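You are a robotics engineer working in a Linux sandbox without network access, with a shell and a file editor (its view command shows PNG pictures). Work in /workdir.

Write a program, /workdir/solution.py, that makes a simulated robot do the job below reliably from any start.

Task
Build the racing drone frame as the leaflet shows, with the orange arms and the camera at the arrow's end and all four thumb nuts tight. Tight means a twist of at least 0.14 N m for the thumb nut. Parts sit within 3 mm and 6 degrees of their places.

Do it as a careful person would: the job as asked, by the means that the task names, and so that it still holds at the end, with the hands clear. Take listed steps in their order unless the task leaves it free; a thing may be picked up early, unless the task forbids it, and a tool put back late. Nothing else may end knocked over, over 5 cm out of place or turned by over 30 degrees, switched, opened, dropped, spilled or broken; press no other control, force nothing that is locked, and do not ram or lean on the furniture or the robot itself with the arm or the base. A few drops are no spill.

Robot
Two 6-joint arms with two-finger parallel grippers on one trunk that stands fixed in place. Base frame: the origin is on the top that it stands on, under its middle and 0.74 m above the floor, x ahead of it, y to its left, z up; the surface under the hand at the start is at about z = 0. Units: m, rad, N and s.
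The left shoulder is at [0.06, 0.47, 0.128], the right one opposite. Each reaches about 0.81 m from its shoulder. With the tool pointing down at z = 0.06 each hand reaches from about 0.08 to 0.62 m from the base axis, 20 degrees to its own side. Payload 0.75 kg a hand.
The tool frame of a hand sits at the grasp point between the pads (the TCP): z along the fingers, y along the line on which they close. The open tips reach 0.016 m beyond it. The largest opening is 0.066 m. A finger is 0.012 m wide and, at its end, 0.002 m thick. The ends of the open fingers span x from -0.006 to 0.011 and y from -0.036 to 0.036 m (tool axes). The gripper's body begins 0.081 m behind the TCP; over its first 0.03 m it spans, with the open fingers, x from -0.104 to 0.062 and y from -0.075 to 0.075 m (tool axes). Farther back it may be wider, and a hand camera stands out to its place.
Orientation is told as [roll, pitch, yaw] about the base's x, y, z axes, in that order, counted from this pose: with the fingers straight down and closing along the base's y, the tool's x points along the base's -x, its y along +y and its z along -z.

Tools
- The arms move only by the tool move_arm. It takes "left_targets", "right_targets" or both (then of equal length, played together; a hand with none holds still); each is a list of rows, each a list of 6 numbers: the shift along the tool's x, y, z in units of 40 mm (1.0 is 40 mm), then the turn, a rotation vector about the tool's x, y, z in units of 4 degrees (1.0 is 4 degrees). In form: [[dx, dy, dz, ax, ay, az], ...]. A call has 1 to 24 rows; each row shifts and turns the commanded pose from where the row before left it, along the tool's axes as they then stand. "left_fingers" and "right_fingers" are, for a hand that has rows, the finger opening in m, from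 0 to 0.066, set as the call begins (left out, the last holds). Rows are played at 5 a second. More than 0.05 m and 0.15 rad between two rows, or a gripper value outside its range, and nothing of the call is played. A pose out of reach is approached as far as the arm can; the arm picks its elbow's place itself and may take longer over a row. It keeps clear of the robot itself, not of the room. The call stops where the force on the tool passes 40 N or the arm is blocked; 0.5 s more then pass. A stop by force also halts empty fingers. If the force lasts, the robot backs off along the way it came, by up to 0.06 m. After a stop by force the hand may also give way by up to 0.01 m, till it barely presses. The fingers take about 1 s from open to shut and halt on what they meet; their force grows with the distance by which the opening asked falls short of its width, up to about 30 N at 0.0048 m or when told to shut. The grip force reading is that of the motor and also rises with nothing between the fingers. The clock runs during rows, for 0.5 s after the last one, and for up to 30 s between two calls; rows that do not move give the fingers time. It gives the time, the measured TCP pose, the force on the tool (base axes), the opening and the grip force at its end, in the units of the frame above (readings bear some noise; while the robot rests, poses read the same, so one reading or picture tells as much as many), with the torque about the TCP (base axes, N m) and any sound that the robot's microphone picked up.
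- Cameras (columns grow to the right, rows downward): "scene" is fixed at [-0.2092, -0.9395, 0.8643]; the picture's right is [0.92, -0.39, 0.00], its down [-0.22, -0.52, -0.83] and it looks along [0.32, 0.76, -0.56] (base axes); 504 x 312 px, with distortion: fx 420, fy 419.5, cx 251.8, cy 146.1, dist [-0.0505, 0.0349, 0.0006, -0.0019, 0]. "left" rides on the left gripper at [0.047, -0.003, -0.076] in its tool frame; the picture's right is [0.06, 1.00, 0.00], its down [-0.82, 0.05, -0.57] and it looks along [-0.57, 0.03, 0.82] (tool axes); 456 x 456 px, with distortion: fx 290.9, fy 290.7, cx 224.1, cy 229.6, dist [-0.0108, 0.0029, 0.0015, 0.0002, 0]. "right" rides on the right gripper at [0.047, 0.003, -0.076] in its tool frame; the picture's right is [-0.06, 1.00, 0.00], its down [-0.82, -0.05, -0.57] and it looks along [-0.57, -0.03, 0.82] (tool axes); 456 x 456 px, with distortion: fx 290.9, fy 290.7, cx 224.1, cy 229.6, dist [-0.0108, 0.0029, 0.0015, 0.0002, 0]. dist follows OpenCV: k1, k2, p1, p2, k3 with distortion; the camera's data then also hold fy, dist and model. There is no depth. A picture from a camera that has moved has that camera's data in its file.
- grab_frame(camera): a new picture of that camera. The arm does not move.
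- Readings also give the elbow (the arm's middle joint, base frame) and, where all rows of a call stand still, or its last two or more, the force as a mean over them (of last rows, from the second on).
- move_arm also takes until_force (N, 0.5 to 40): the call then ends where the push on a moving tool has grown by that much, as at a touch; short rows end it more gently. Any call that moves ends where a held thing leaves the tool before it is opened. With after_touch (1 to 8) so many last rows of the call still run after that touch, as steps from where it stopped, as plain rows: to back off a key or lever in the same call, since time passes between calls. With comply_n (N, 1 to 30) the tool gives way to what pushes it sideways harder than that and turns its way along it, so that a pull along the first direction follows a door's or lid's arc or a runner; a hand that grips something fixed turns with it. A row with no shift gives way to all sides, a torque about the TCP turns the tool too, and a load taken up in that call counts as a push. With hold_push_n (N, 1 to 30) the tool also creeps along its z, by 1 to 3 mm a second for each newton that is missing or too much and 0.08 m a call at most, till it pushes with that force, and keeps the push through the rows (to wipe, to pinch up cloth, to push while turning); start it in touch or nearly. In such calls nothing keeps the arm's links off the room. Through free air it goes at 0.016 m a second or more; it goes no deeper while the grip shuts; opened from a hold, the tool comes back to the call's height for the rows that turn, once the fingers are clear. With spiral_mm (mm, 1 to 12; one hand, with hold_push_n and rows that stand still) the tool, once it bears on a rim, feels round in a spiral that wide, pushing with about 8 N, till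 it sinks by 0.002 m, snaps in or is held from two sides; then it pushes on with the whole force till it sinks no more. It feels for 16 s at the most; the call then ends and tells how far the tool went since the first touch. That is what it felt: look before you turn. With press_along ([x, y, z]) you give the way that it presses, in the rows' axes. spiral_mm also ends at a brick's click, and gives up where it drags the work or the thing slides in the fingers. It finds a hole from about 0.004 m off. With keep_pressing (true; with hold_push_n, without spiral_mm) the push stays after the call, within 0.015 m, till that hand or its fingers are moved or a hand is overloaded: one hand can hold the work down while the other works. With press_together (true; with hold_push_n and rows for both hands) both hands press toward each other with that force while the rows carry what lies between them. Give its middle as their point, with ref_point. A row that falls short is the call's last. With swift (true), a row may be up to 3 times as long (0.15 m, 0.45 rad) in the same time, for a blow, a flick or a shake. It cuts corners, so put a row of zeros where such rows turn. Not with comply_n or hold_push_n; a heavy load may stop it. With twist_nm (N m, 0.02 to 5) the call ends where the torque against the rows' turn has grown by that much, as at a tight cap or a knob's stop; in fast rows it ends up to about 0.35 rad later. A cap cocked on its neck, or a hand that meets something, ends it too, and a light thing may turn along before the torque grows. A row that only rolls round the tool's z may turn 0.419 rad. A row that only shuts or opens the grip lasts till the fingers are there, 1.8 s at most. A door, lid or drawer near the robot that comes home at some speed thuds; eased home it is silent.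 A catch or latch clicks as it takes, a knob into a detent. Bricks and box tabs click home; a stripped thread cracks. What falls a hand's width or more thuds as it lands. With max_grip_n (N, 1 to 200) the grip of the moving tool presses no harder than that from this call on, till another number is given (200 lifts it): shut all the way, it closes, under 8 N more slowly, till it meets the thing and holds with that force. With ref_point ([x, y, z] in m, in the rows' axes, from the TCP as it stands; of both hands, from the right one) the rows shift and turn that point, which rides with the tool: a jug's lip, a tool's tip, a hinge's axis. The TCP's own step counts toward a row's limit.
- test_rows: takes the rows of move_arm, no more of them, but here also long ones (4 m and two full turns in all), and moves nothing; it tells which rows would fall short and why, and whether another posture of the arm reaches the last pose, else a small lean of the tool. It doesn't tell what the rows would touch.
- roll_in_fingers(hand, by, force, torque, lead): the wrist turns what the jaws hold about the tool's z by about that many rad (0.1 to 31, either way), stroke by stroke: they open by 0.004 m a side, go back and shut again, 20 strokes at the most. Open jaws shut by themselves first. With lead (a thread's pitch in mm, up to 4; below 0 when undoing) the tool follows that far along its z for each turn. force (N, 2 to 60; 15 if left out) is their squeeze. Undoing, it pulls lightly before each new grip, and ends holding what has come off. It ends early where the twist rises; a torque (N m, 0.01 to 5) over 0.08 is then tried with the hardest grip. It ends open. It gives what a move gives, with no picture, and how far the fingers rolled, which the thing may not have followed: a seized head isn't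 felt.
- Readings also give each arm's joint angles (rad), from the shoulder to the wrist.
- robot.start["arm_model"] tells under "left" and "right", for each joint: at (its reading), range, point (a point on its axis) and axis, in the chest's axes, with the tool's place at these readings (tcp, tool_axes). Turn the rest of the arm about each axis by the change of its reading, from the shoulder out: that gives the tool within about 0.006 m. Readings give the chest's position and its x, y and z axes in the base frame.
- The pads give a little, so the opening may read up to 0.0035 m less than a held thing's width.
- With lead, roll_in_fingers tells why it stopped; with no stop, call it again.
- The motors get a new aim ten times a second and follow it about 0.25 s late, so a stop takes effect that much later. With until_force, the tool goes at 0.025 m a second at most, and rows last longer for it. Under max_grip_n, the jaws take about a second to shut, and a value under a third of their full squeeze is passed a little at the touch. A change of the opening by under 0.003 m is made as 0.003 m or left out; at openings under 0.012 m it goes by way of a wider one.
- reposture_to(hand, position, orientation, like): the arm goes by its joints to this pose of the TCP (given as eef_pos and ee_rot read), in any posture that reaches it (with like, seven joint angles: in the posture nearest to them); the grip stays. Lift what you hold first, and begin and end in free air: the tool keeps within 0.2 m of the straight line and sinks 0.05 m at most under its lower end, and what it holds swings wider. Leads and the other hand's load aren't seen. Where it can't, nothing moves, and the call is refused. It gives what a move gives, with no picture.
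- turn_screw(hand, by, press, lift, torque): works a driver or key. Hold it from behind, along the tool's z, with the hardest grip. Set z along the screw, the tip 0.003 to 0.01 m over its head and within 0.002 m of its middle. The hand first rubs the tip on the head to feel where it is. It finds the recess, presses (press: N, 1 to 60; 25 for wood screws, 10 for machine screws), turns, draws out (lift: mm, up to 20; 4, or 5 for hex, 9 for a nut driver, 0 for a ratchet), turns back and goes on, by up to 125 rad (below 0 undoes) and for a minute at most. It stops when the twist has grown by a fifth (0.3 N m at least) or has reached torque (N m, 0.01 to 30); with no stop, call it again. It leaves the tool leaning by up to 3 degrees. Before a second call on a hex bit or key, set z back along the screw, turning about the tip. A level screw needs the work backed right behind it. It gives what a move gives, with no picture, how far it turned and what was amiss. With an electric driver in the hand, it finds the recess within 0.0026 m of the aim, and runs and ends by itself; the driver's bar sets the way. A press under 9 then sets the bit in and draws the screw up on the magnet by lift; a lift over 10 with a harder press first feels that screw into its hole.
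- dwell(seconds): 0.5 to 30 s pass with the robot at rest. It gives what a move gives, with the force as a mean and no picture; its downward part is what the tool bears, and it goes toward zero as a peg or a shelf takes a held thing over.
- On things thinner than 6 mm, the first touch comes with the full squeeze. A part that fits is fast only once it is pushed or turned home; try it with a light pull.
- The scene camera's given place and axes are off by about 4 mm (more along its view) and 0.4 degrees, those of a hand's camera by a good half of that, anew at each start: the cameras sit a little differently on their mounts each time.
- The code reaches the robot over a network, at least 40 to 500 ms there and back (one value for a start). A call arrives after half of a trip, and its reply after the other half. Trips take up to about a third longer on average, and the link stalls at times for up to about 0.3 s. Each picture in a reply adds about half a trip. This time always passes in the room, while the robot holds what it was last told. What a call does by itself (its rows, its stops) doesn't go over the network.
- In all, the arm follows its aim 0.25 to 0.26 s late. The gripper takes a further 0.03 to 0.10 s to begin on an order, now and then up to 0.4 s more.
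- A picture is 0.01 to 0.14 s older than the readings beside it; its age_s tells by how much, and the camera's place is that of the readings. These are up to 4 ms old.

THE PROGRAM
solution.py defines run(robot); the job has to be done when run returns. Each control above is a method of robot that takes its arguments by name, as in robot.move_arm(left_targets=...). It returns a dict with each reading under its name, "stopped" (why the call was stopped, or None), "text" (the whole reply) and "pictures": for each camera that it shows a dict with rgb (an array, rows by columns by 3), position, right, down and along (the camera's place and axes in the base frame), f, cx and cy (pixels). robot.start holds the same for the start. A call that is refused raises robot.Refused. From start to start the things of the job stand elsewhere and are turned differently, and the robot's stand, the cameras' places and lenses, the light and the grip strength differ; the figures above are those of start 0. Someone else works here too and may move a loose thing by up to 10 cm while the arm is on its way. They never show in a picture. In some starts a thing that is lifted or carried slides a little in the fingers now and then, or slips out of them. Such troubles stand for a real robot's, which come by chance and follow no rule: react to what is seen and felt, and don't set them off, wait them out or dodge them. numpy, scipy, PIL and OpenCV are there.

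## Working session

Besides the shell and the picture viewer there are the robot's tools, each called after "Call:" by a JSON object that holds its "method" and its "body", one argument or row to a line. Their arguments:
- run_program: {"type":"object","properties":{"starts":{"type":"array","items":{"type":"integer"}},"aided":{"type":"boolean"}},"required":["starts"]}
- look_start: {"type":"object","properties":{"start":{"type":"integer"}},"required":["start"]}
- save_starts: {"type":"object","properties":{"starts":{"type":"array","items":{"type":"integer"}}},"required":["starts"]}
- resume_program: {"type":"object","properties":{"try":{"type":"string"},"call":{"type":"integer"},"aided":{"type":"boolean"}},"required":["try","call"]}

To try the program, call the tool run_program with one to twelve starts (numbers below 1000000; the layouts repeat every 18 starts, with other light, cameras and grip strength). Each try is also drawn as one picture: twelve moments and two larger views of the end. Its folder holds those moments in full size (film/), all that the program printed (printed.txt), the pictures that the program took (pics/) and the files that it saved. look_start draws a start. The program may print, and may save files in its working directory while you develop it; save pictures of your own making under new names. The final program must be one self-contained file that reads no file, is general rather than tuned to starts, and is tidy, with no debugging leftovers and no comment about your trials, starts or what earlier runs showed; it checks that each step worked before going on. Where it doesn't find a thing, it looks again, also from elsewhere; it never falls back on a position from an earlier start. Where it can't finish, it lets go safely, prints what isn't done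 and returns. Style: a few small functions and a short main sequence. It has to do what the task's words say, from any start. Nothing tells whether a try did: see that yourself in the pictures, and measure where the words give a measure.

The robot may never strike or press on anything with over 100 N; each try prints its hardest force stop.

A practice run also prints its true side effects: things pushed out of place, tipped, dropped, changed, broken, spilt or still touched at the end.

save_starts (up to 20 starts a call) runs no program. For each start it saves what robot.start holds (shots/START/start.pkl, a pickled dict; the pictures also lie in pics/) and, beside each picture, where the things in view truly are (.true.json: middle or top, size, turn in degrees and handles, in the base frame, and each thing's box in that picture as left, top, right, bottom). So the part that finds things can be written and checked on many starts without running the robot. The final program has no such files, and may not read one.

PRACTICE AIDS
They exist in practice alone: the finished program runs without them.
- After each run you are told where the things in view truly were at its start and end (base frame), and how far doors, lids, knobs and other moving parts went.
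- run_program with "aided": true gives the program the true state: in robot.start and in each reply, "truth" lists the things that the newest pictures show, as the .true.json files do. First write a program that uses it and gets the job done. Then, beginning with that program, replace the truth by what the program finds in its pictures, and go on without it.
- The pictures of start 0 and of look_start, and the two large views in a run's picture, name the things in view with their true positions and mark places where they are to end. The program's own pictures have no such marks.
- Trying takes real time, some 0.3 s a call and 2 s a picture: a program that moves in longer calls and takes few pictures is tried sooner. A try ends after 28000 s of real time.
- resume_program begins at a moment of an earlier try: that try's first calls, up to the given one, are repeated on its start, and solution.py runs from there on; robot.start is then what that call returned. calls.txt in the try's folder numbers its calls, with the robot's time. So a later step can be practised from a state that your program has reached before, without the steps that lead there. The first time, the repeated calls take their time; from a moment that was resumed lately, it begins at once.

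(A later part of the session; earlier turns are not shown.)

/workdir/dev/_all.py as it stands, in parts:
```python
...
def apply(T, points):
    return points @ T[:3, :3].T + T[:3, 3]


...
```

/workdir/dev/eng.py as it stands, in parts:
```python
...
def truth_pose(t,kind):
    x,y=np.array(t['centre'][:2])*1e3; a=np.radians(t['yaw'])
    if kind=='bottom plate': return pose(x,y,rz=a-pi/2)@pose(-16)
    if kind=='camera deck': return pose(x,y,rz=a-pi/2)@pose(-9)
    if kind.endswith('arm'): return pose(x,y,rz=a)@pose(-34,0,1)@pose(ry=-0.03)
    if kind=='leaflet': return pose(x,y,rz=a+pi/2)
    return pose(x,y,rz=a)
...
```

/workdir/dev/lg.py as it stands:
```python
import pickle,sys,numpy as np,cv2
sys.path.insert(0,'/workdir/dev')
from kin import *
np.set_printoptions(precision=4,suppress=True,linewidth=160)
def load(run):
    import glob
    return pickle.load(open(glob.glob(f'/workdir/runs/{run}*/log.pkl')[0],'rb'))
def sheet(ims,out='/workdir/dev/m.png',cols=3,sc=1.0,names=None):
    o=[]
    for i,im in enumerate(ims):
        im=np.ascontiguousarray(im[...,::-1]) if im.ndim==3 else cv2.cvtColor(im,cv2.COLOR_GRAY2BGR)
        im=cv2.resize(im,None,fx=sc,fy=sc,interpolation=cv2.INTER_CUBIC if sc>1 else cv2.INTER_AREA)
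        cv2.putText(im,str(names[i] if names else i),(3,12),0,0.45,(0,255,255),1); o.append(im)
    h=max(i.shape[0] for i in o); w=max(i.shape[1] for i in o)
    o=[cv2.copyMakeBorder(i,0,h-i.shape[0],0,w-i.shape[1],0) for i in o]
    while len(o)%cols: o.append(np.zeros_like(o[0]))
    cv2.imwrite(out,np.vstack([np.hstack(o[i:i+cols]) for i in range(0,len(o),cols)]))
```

View /workdir/dev/m.png

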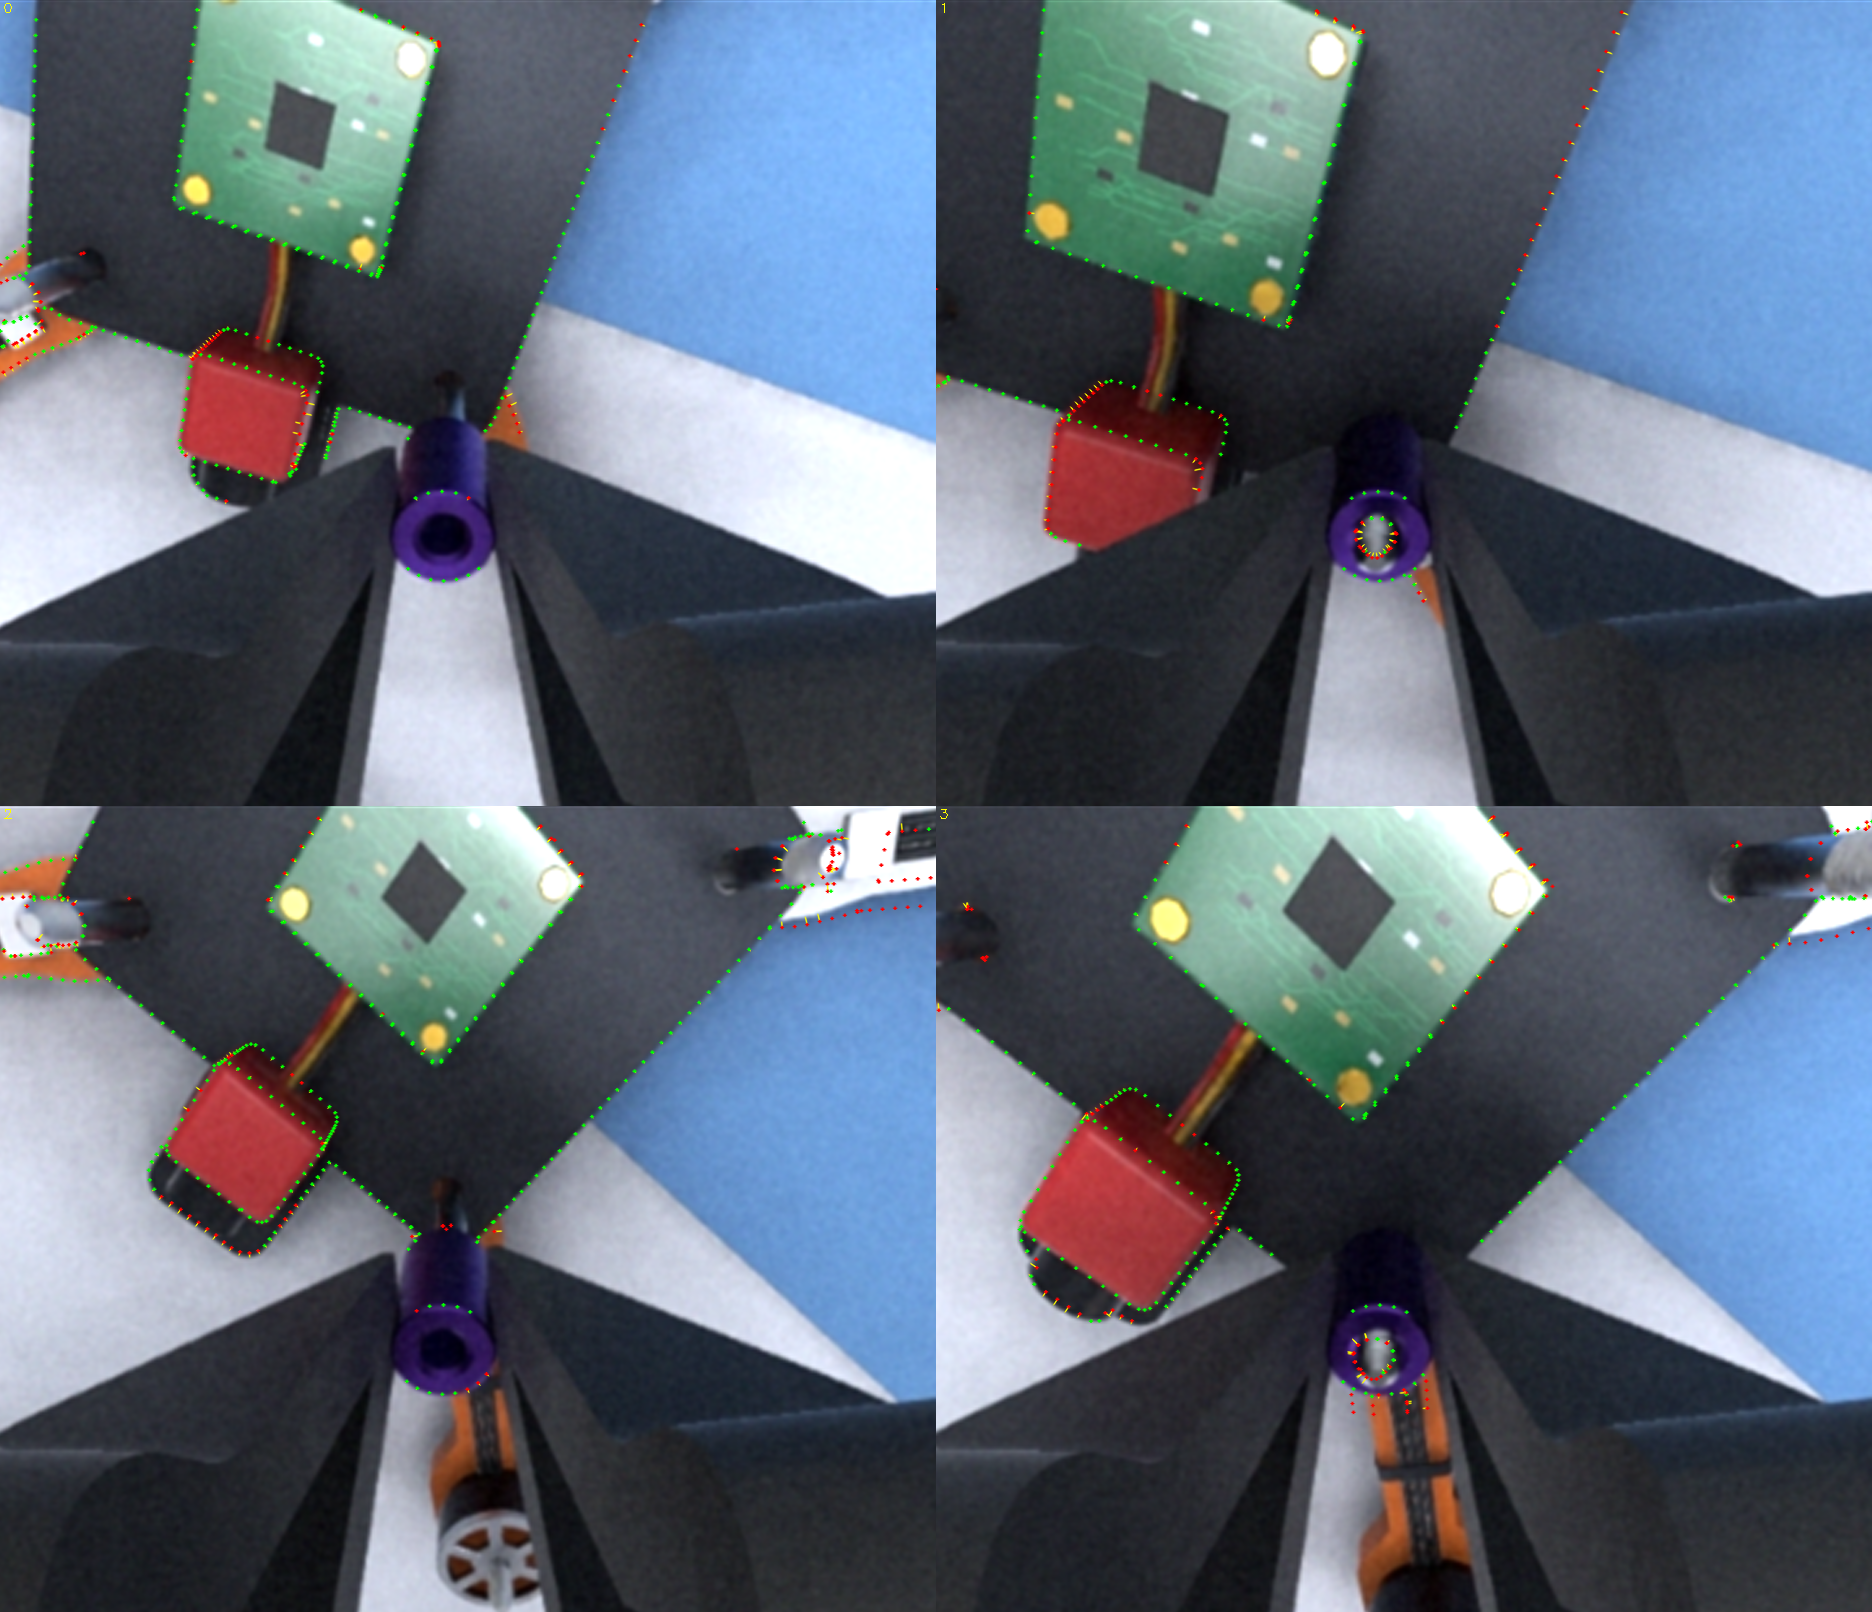

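```bash
cd /workdir/dev; export OMP_NUM_THREADS=1 OPENBLAS_NUM_THREADS=1; cat > play.py <<'EOF'
from eng import *
def dev(T):
    P=[t for t in T if t['name']=='bottom plate']
    if not P: return None
    F=truth_pose(P[0],'bottom plate'); out=[]
    for t in T:
        if t['name']=='motor arm':
            c=apply(inv(F),np.array(t['centre'])*1e3); a=(t['yaw']-P[0]['yaw']+90)%360; k=np.round((a-45)/90)*90+45
            e=c[:2]-80.15*np.array([np.cos(np.radians(k)),np.sin(np.radians(k))])
            if norm(e)<15: out.append('%3.0f:%+.0f° %.1fmm z%.0f/%.0f t%s'%(k,a-k,norm(e),*np.array(t['foot_top_z'])*1e3,t['tilt']))
    return 'plate %s %s | '%(F[:2,3].round(),P[0]['yaw'])+'  '.join(sorted(out))+' nuts '+str([t['foot_top_z'][0] for t in T if t['name']=='thumb nut' and t['centre'][2]>.03])
if __name__=='__main__':
  for run in sys.argv[1:]:
    st,L=load(run); last=None
    for i,(n,k,r) in enumerate(L):
        if n=='grab_frame':
            s=dev(r['truth'])
            if s and s!=last and '°' in s: print(i+1,s)
            last=s
EOF
python play.py 018_start9 | cut -c1-200; echo; python play.py 010_start9 | cut -c1-200 | tail -32
```

```text
1 plate [218.  11.] -89.0 |  45:+0° 1.5mm z0/46 t0  135:-1° 0.8mm z0/46 t0  225:+1° 1.7mm z0/46 t0  315:-1° 1.7mm z0/46 t0 nuts []
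6 plate [218.  11.] -89.0 |  45:+0° 1.5mm z0/46 t0  135:-1° 0.8mm z0/46 t0  315:-1° 1.7mm z0/46 t0 nuts []
17 plate [218.  11.] -89.0 |  45:+0° 1.5mm z0/46 t0  135:-1° 0.8mm z0/46 t0  315:-1° 1.7mm z0/46 t0 nuts [0.086]
19 plate [218.  11.] -89.0 |  45:+0° 1.5mm z0/46 t0  135:-1° 0.8mm z0/46 t0  315:-1° 1.7mm z0/46 t0 nuts [0.065]
22 plate [218.  11.] -89.0 |  45:+0° 1.5mm z0/46 t0  135:-1° 0.8mm z0/46 t0  315:-1° 1.7mm z0/46 t0 nuts [0.051]
26 plate [218.  11.] -89.0 |  45:+0° 0.5mm z0/46 t0  135:-1° 0.8mm z0/46 t0  315:-1° 0.7mm z0/46 t0 nuts [0.047]
31 plate [218.  11.] -89.0 |  45:+0° 0.5mm z0/46 t0  135:-1° 0.8mm z0/46 t0  225:+1° 1.7mm z0/46 t0  315:-1° 0.7mm z0/46 t0 nuts [0.047]
49 plate [217.  10.] -89.0 |  45:+0° 1.5mm z0/46 t0  135:+0° 1.4mm z0/46 t0  225:+2° 2.0mm z0/46 t0  315:-1° 1.7mm z0/46 t0 nuts [0.046]
55 plate [218.  10.] -90.0 |  45:-1° 1.7mm z0/46 t0  135:+2° 1.8mm z0/46 t0  225:+3° 3.0mm z0/46 t0  315:-1° 0.7mm z0/46 t0 nuts [0.046]
61 plate [217.  10.] -91.0 |  45:+0° 1.2mm z0/46 t0  135:+3° 3.2mm z0/46 t0  225:+4° 3.1mm z0/46 t0  315:-1° 0.8mm z0/46 t0 nuts [0.045]
67 plate [217.  11.] -91.0 |  45:+0° 0.7mm z0/46 t0  135:+3° 1.6mm z0/46 t0  225:+3° 1.8mm z0/46 t0  315:-1° 0.8mm z0/46 t0 nuts [0.044]
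73 plate [216.   9.] -91.0 |  45:+0° 1.2mm z0/46 t0  135:+4° 3.2mm z0/46 t0  225:+4° 3.1mm z0/46 t0  315:-1° 1.7mm z0/46 t0 nuts [0.044]
79 plate [214.   6.] -92.0 |  45:-1° 1.3mm z0/46 t0  135:+3° 2.2mm z0/46 t0  225:+3° 1.8mm z0/46 t0  315:-1° 1.7mm z0/46 t0 nuts [0.043]
85 plate [211.   7.] -94.0 |  45:+0° 1.7mm z0/46 t0  135:+4° 3.6mm z0/46 t0  225:+4° 2.9mm z0/46 t0  315:-1° 1.7mm z0/46 t0 nuts [0.042]
89 plate [211.   8.] -91.0 |  45:+0° 1.2mm z0/46 t0  135:+4° 3.7mm z0/46 t0  225:+3° 2.3mm z0/46 t0  315:-1° 0.8mm z0/46 t0 nuts [0.042]
94 plate [206.  15.] -98.0 |  45:+0° 1.3mm z0/46 t0  135:+4° 2.9mm z0/46 t0  225:+4° 2.7mm z0/46 t0  315:-1° 1.4mm z0/46 t0 nuts [0.042]
104 plate [206.  16.] -99.0 |  45:+0° 1.2mm z0/45 t0  135:+4° 4.6mm z0/46 t0  225:+4° 3.8mm z0/46 t0  315:-1° 1.5mm z0/46 t0 nuts [0.042]
109 plate [209.  21.] -99.0 |  45:+0° 1.6mm z0/46 t0  135:+3° 3.1mm z0/46 t0  225:+3° 2.9mm z0/46 t0  315:-2° 1.5mm z0/46 t0 nuts [0.042]
117 plate [188.  10.] -101.0 |  45:+0° 1.1mm z0/46 t0  135:+4° 2.9mm z0/46 t0  225:+4° 2.5mm z0/46 t0  315:-1° 1.2mm z0/46 t0 nuts []
127 plate [188.  10.] -101.0 |  45:+0° 1.1mm z0/46 t0  135:+4° 2.9mm z0/46 t0  225:+4° 2.5mm z0/46 t0  315:-1° 1.2mm z0/46 t0 nuts [0.042]

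114 plate [216.  13.] -89.0 |  45:+0° 0.8mm z0/46 t0  225:+0° 1.7mm z54/101 t1  315:+1° 0.7mm z0/46 t0 nuts []
117 plate [216.  13.] -89.0 |  45:+0° 0.8mm z0/46 t0  225:+0° 0.7mm z48/96 t1  315:+1° 0.7mm z0/46 t0 nuts []
120 plate [216.  13.] -89.0 |  45:+0° 0.8mm z0/46 t0  225:+1° 1.3mm z37/85 t1  315:+1° 0.7mm z0/46 t0 nuts []
122 plate [216.  13.] -90.0 |  45:+1° 1.7mm z0/46 t0  225:+1° 1.0mm z6/54 t1  315:+1° 0.7mm z0/46 t0 nuts []
125 plate [216.  13.] -90.0 |  45:+1° 1.7mm z0/46 t0  225:+1° 1.7mm z0/47 t1  315:+1° 0.7mm z0/46 t0 nuts []
128 plate [216.  13.] -90.0 |  45:+1° 1.7mm z0/46 t0  225:+1° 1.7mm z0/46 t0  315:+1° 0.7mm z0/46 t0 nuts []
145 plate [216.  13.] -90.0 |  45:+1° 1.7mm z0/46 t0  135:+1° 2.9mm z59/105 t1  225:+1° 1.7mm z0/46 t0  315:+1° 0.7mm z0/46 t0 nuts []
148 plate [216.  13.] -89.0 |  45:+0° 0.8mm z0/46 t0  135:+1° 0.5mm z41/89 t1  225:+0° 1.2mm z0/46 t0  315:+0° 0.7mm z0/46 t0 nuts []
151 plate [216.  13.] -89.0 |  45:+0° 0.8mm z0/46 t0  135:+0° 0.9mm z40/87 t1  225:+0° 1.2mm z0/46 t0  315:+0° 0.7mm z0/46 t0 nuts []
153 plate [216.  13.] -89.0 |  45:+0° 0.8mm z0/46 t0  135:+0° 0.7mm z11/57 t1  225:+0° 1.2mm z0/46 t0  315:+0° 0.7mm z0/46 t0 nuts []
156 plate [216.  13.] -89.0 |  45:+0° 0.8mm z0/46 t0  135:+0° 0.9mm z1/49 t1  225:+0° 1.2mm z0/46 t0  315:+0° 0.7mm z0/46 t0 nuts []
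159 plate [216.  13.] -89.0 |  45:+0° 0.8mm z0/46 t0  135:+0° 0.8mm z0/46 t0  225:+0° 1.2mm z0/46 t0  315:+0° 0.7mm z0/46 t0 nuts []
184 plate [216.  13.] -89.0 |  45:+0° 0.8mm z0/46 t0  135:+0° 0.9mm z0/46 t0  225:+0° 1.2mm z0/46 t0  315:+0° 0.7mm z0/46 t0 nuts []
215 plate [215.  11.] -89.0 |  45:+0° 0.8mm z0/46 t0  135:+0° 1.4mm z0/46 t0  225:+0° 1.3mm z0/46 t0  315:-1° 0.7mm z0/46 t0 nuts []
217 plate [214.  11.] -88.0 |  45:-1° 1.1mm z0/46 t0  135:+0° 0.6mm z0/46 t0  225:-1° 0.4mm z0/46 t0  315:-3° 2.7mm z0/46 t0 nuts []
220 plate [214.  11.] -88.0 |  45:-1° 1.1mm z0/46 t0  135:+0° 0.6mm z0/46 t0  225:-1° 0.4mm z0/46 t0  315:-3° 1.8mm z0/46 t0 nuts []
250 plate [214.  10.] -88.0 |  45:-1° 2.1mm z0/46 t0  135:+0° 1.3mm z0/46 t0  225:-1° 0.9mm z0/46 t0  315:-3° 2.4mm z0/46 t0 nuts []
252 plate [214.  10.] -88.0 |  45:-2° 2.1mm z0/46 t0  135:+0° 2.2mm z0/46 t0  225:-1° 0.9mm z0/46 t0  315:-3° 2.4mm z0/46 t0 nuts []
255 plate [214.  12.] -88.0 |  45:-1° 1.1mm z0/46 t0  135:+0° 0.6mm z0/46 t0  225:-1° 1.2mm z0/46 t0  315:-3° 1.8mm z0/46 t0 nuts []
280 plate [214.  12.] -88.0 |  45:-1° 1.1mm z0/46 t0  135:-1° 1.3mm z0/46 t0  225:-1° 1.2mm z0/46 t0  315:-3° 1.8mm z0/46 t0 nuts []
282 plate [215.  13.] -87.0 |  45:-2° 1.8mm z0/46 t0  135:-3° 2.0mm z0/46 t0  225:-2° 2.8mm z0/46 t0  315:-3° 3.0mm z0/46 t0 nuts []
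285 plate [216.  14.] -87.0 |  45:-1° 0.8mm z0/46 t0  135:-3° 2.8mm z0/46 t0  225:-2° 2.8mm z0/46 t0  315:-2° 1.7mm z0/46 t0 nuts []
311 plate [216.  14.] -87.0 |  45:-1° 0.8mm z0/46 t0  135:-3° 2.0mm z0/46 t0  225:-2° 2.8mm z0/46 t0  315:-2° 1.7mm z0/46 t0 nuts []
313 plate [218.  11.] -89.0 |  45:+0° 1.4mm z0/46 t0  135:-1° 0.8mm z0/46 t0  225:+1° 1.7mm z0/46 t0  315:-1° 1.7mm z0/46 t0 nuts []
316 plate [219.  11.] -89.0 |  45:+0° 1.4mm z0/46 t0  135:-1° 1.7mm z0/45 t0  225:+1° 1.7mm z0/46 t0  315:-1° 0.7mm z0/46 t0 nuts []
319 plate [219.  11.] -89.0 |  45:+0° 1.4mm z0/46 t0  135:-1° 1.7mm z0/46 t0  225:+1° 1.7mm z0/46 t0  315:-1° 0.7mm z0/46 t0 nuts []
345 plate [218.  11.] -89.0 |  45:+0° 1.5mm z0/46 t0  135:-1° 0.8mm z0/46 t0  225:+1° 1.7mm z0/46 t0  315:-1° 1.7mm z0/46 t0 nuts []
361 plate [218.  11.] -89.0 |  45:+0° 1.5mm z0/46 t0  135:-1° 0.8mm z0/46 t0  225:+1° 1.7mm z0/46 t0  315:-1° 1.7mm z0/46 t0 nuts [0.027]
364 plate [218.  11.] -89.0 |  45:+0° 1.5mm z0/46 t0  135:-1° 0.8mm z0/46 t0  225:+1° 1.7mm z0/46 t0  315:-1° 1.7mm z0/46 t0 nuts [0.08]
366 plate [218.  11.] -89.0 |  45:+0° 1.5mm z0/46 t0  135:-1° 0.8mm z0/46 t0  225:+1° 1.7mm z0/46 t0  315:-1° 1.7mm z0/46 t0 nuts [0.063]
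369 plate [218.  11.] -89.0 |  45:+0° 1.5mm z0/46 t0  135:-1° 0.8mm z0/46 t0  225:+1° 1.7mm z0/46 t0  315:-1° 1.7mm z0/46 t0 nuts [0.055]
375 plate [217.  11.] -89.0 |  45:+0° 0.8mm z0/46 t0  135:-1° 0.9mm z0/46 t0  225:+1° 0.7mm z0/46 t0  315:-2° 1.7mm z0/46 t0 nuts [0.047]
```

```bash
cd /workdir/dev; export OMP_NUM_THREADS=1 OPENBLAS_NUM_THREADS=1; python c2.py 019_start109:84:98,127,158,162 | cut -c1-100;  python c2.py 019_start109:84:98,119,129,174 | cut -c1-100
```

```text
98 put [0. 0. 0. 0. 0. 0.] 0.8955588440638119 0.8955588440638119
127 thread_on [-0.8   0.07 39.52  0.    0.    0.  ] 0.7711451136183658 0.861566504117757
162 mount [-44.43   2.03  74.57  -0.01   0.04   0.01] 0.7991105977304749 0.9639719662453613
98 put [0. 0. 0. 0. 0. 0.] 0.8955588440638119 0.8955588440638119
119 thread_on [ 0.54 -0.47 48.47 -0.    0.   -0.  ] 0.7669108352615834 0.8754067209943653
129 press_home [-0.92 -0.68  9.86  0.    0.    0.01] 0.8081951263839913 0.8277587444347241
174 press_home [ 0.34 -0.4  15.26 -0.    0.   -0.01] 0.7917020725756229 0.8362118256869913
```

View /workdir/dev/m.png

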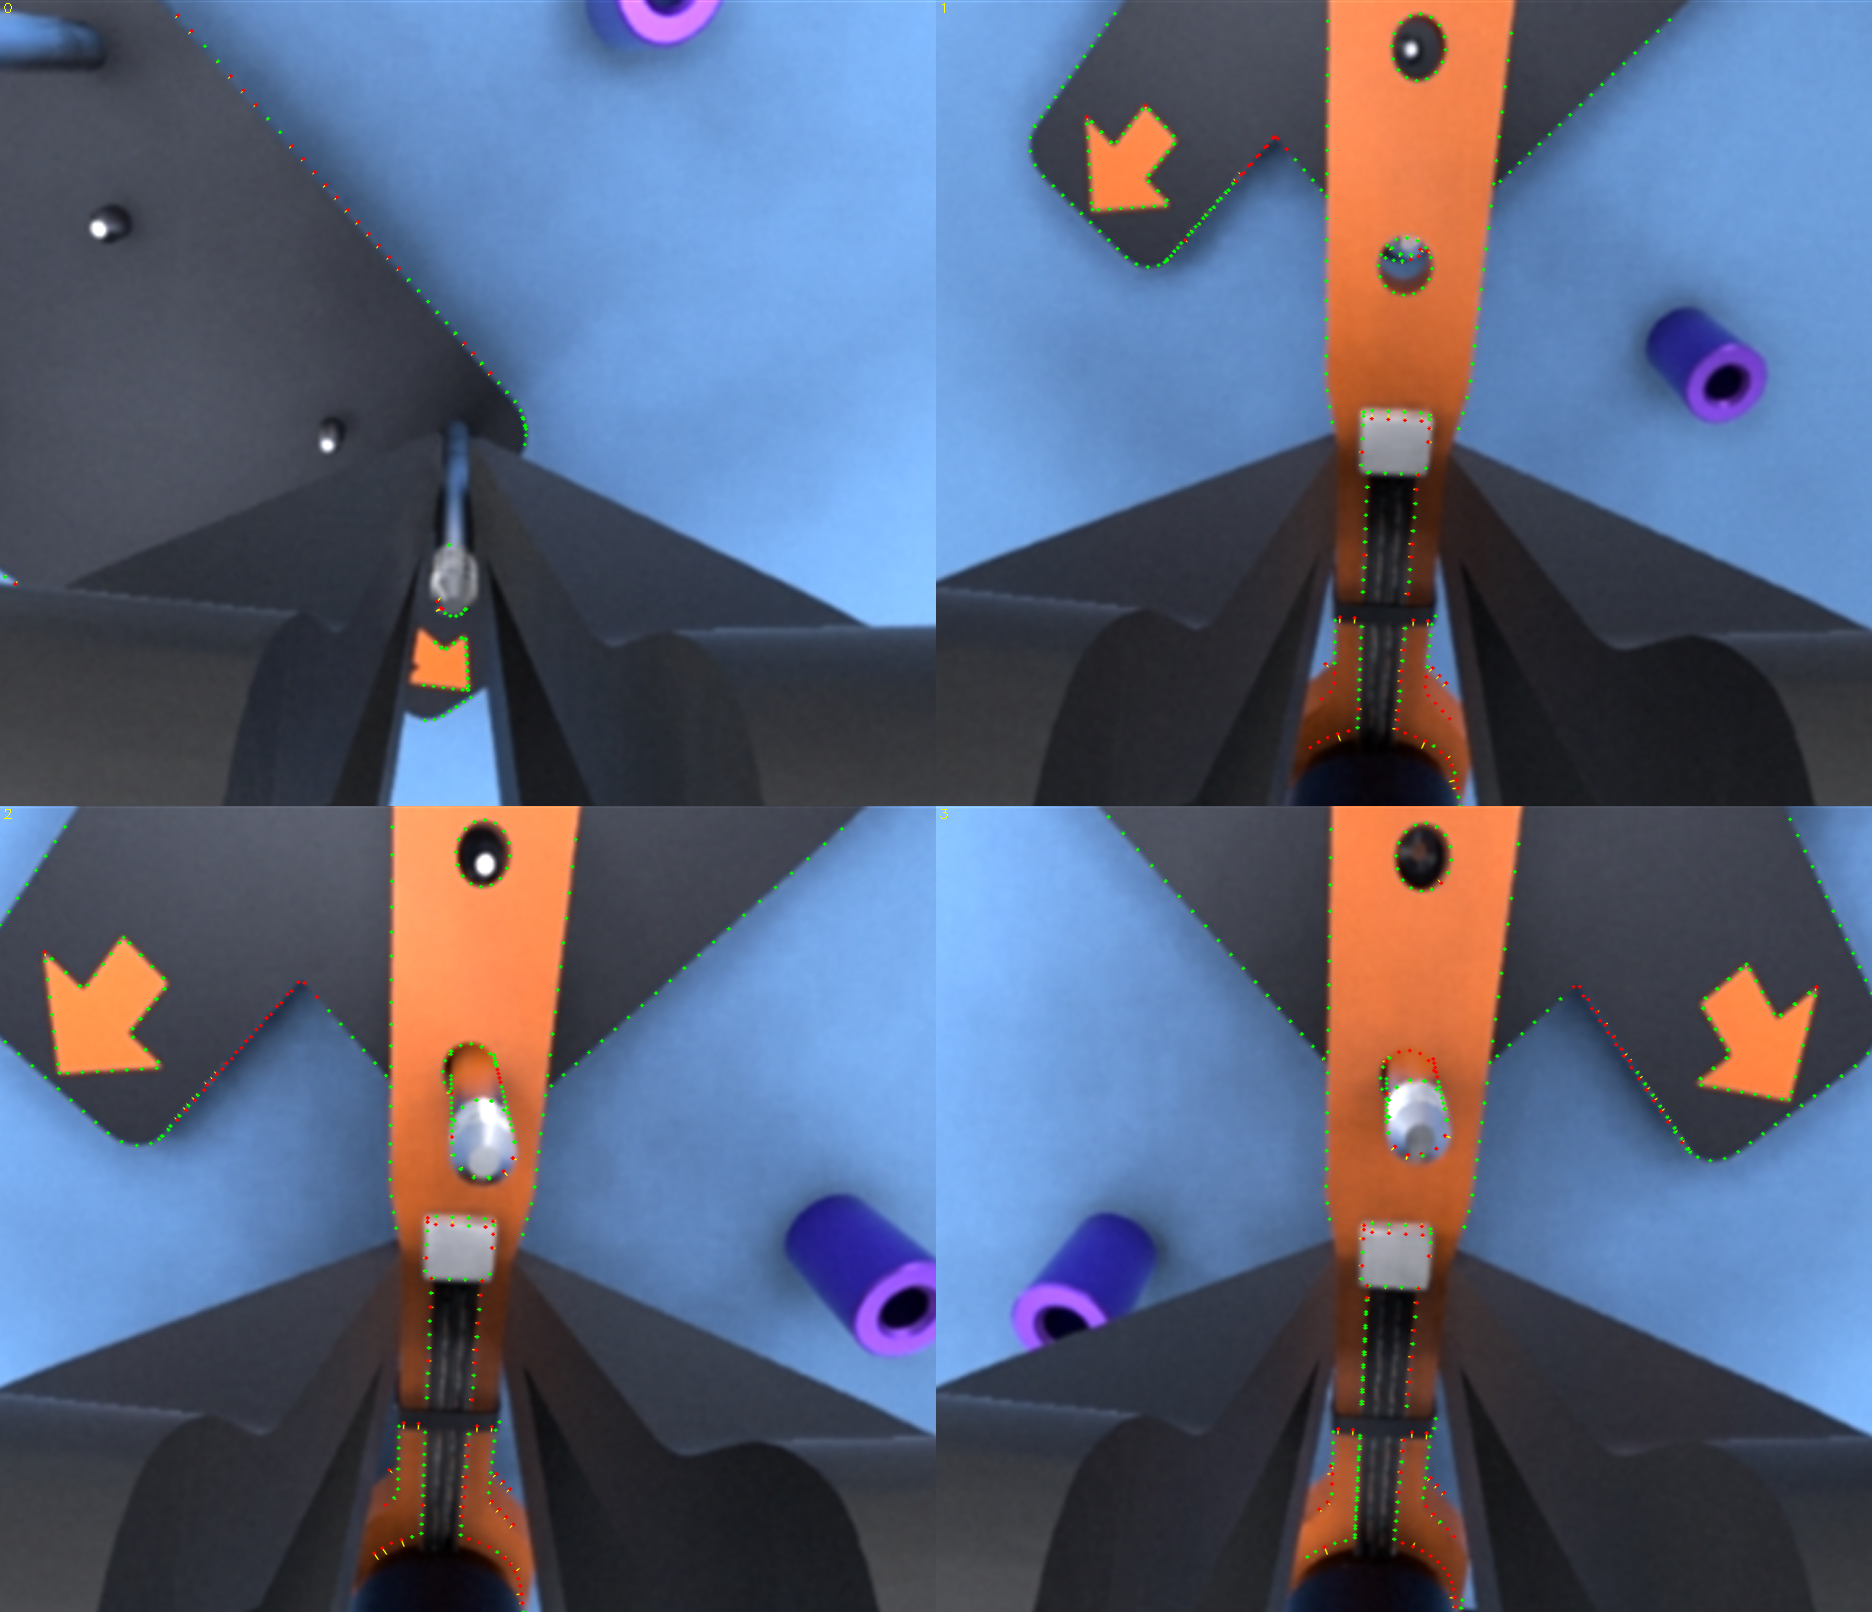

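```bash
cd /workdir/dev; export OMP_NUM_THREADS=1 OPENBLAS_NUM_THREADS=1; python - <<'EOF'
from eng import *
ims=[]
for run,n in(('019_start113',156),('019_start117',168)):
    st,L=load(run)
    for i in range(n-6,n+2):
        nm,k,r=L[i]
        if nm=='move_arm': print(i+1,len(k.get('left_targets',[])),k.get('left_fingers'),r['time'],r['left_eef_pos'],r['left_grip_width'],r['left_grasp_force'],r['left_force'],[v for kk,v in r.items() if 'sound' in kk],r['stopped'])
        else: ims.append(r['pictures']['left']['rgb']); print(i+1,[(t['centre'],t['yaw'],t['tilt']) for t in r['truth'] if t['name']=='motor arm' and t['centre'][1]>.15])
sheet(ims,cols=4)
EOF
```

```text
151 [([0.318, 0.258, 0.021], -83.0, 3), ([0.394, 0.159, 0.021], 99.0, 3)]
152 1 None 265.8 [0.3161, 0.2683, 0.0294] 0.0241 0.1 [0.4, -0.5, 4.9] [] None
153 1 None 266.6 [0.3177, 0.2689, 0.0222] 0.0241 0.1 [-6.3, 5.1, 2.6] [] None
154 1 0.0 267.6 [0.3183, 0.2686, 0.0216] 0.0119 33.6 [-8.8, 5.7, 2.0] [] None
155 1 None 268.4 [0.3207, 0.2679, 0.0444] 0.0133 0.1 [0.2, -1.2, -7.9] [] None
156 [([0.32, 0.265, 0.021], -83.0, 3), ([0.394, 0.159, 0.021], 99.0, 3)]
157 12 None 270.0 [0.3213, 0.2682, 0.0517] 0.0 24.3 [-0.2, 0.0, 1.2] [] stopped in row 1 (left hand): the held thing left the tool; the commanded pose is now the measured one
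158 1 0.011 271.0 [0.3213, 0.2682, 0.0516] 0.0109 0.0 [0.4, -0.8, 0.2] [] None
163 1 None 299.4 [0.4675, 0.3126, 0.0248] 0.0246 0.0 [1.5, -0.9, 4.9] [] None
164 1 None 300.5 [0.4676, 0.3144, 0.0214] 0.0246 0.0 [3.7, -1.8, 3.6] [] None
165 1 None 301.4 [0.4673, 0.3145, 0.0198] 0.0246 0.1 [8.2, -3.9, 0.6] [] None
166 1 0.0 302.8 [0.4669, 0.3146, 0.0195] 0.012 26.8 [0.0, 0.2, 0.3] [] None
167 1 None 303.7 [0.467, 0.3149, 0.043] 0.0132 0.1 [-1.3, -0.1, -6.4] [] None
168 [([0.466, 0.315, 0.021], 110.0, 3)]
169 24 None 305.8 [0.468, 0.3147, 0.0498] 0.0 21.0 [-5.2, 1.0, -1.9] [] stopped in row 1 (left hand): the held thing left the tool; the commanded pose is now the measured one
170 1 0.011 307.4 [0.4682, 0.3147, 0.05] 0.011 0.0 [-5.4, 2.4, -0.8] [] None
```

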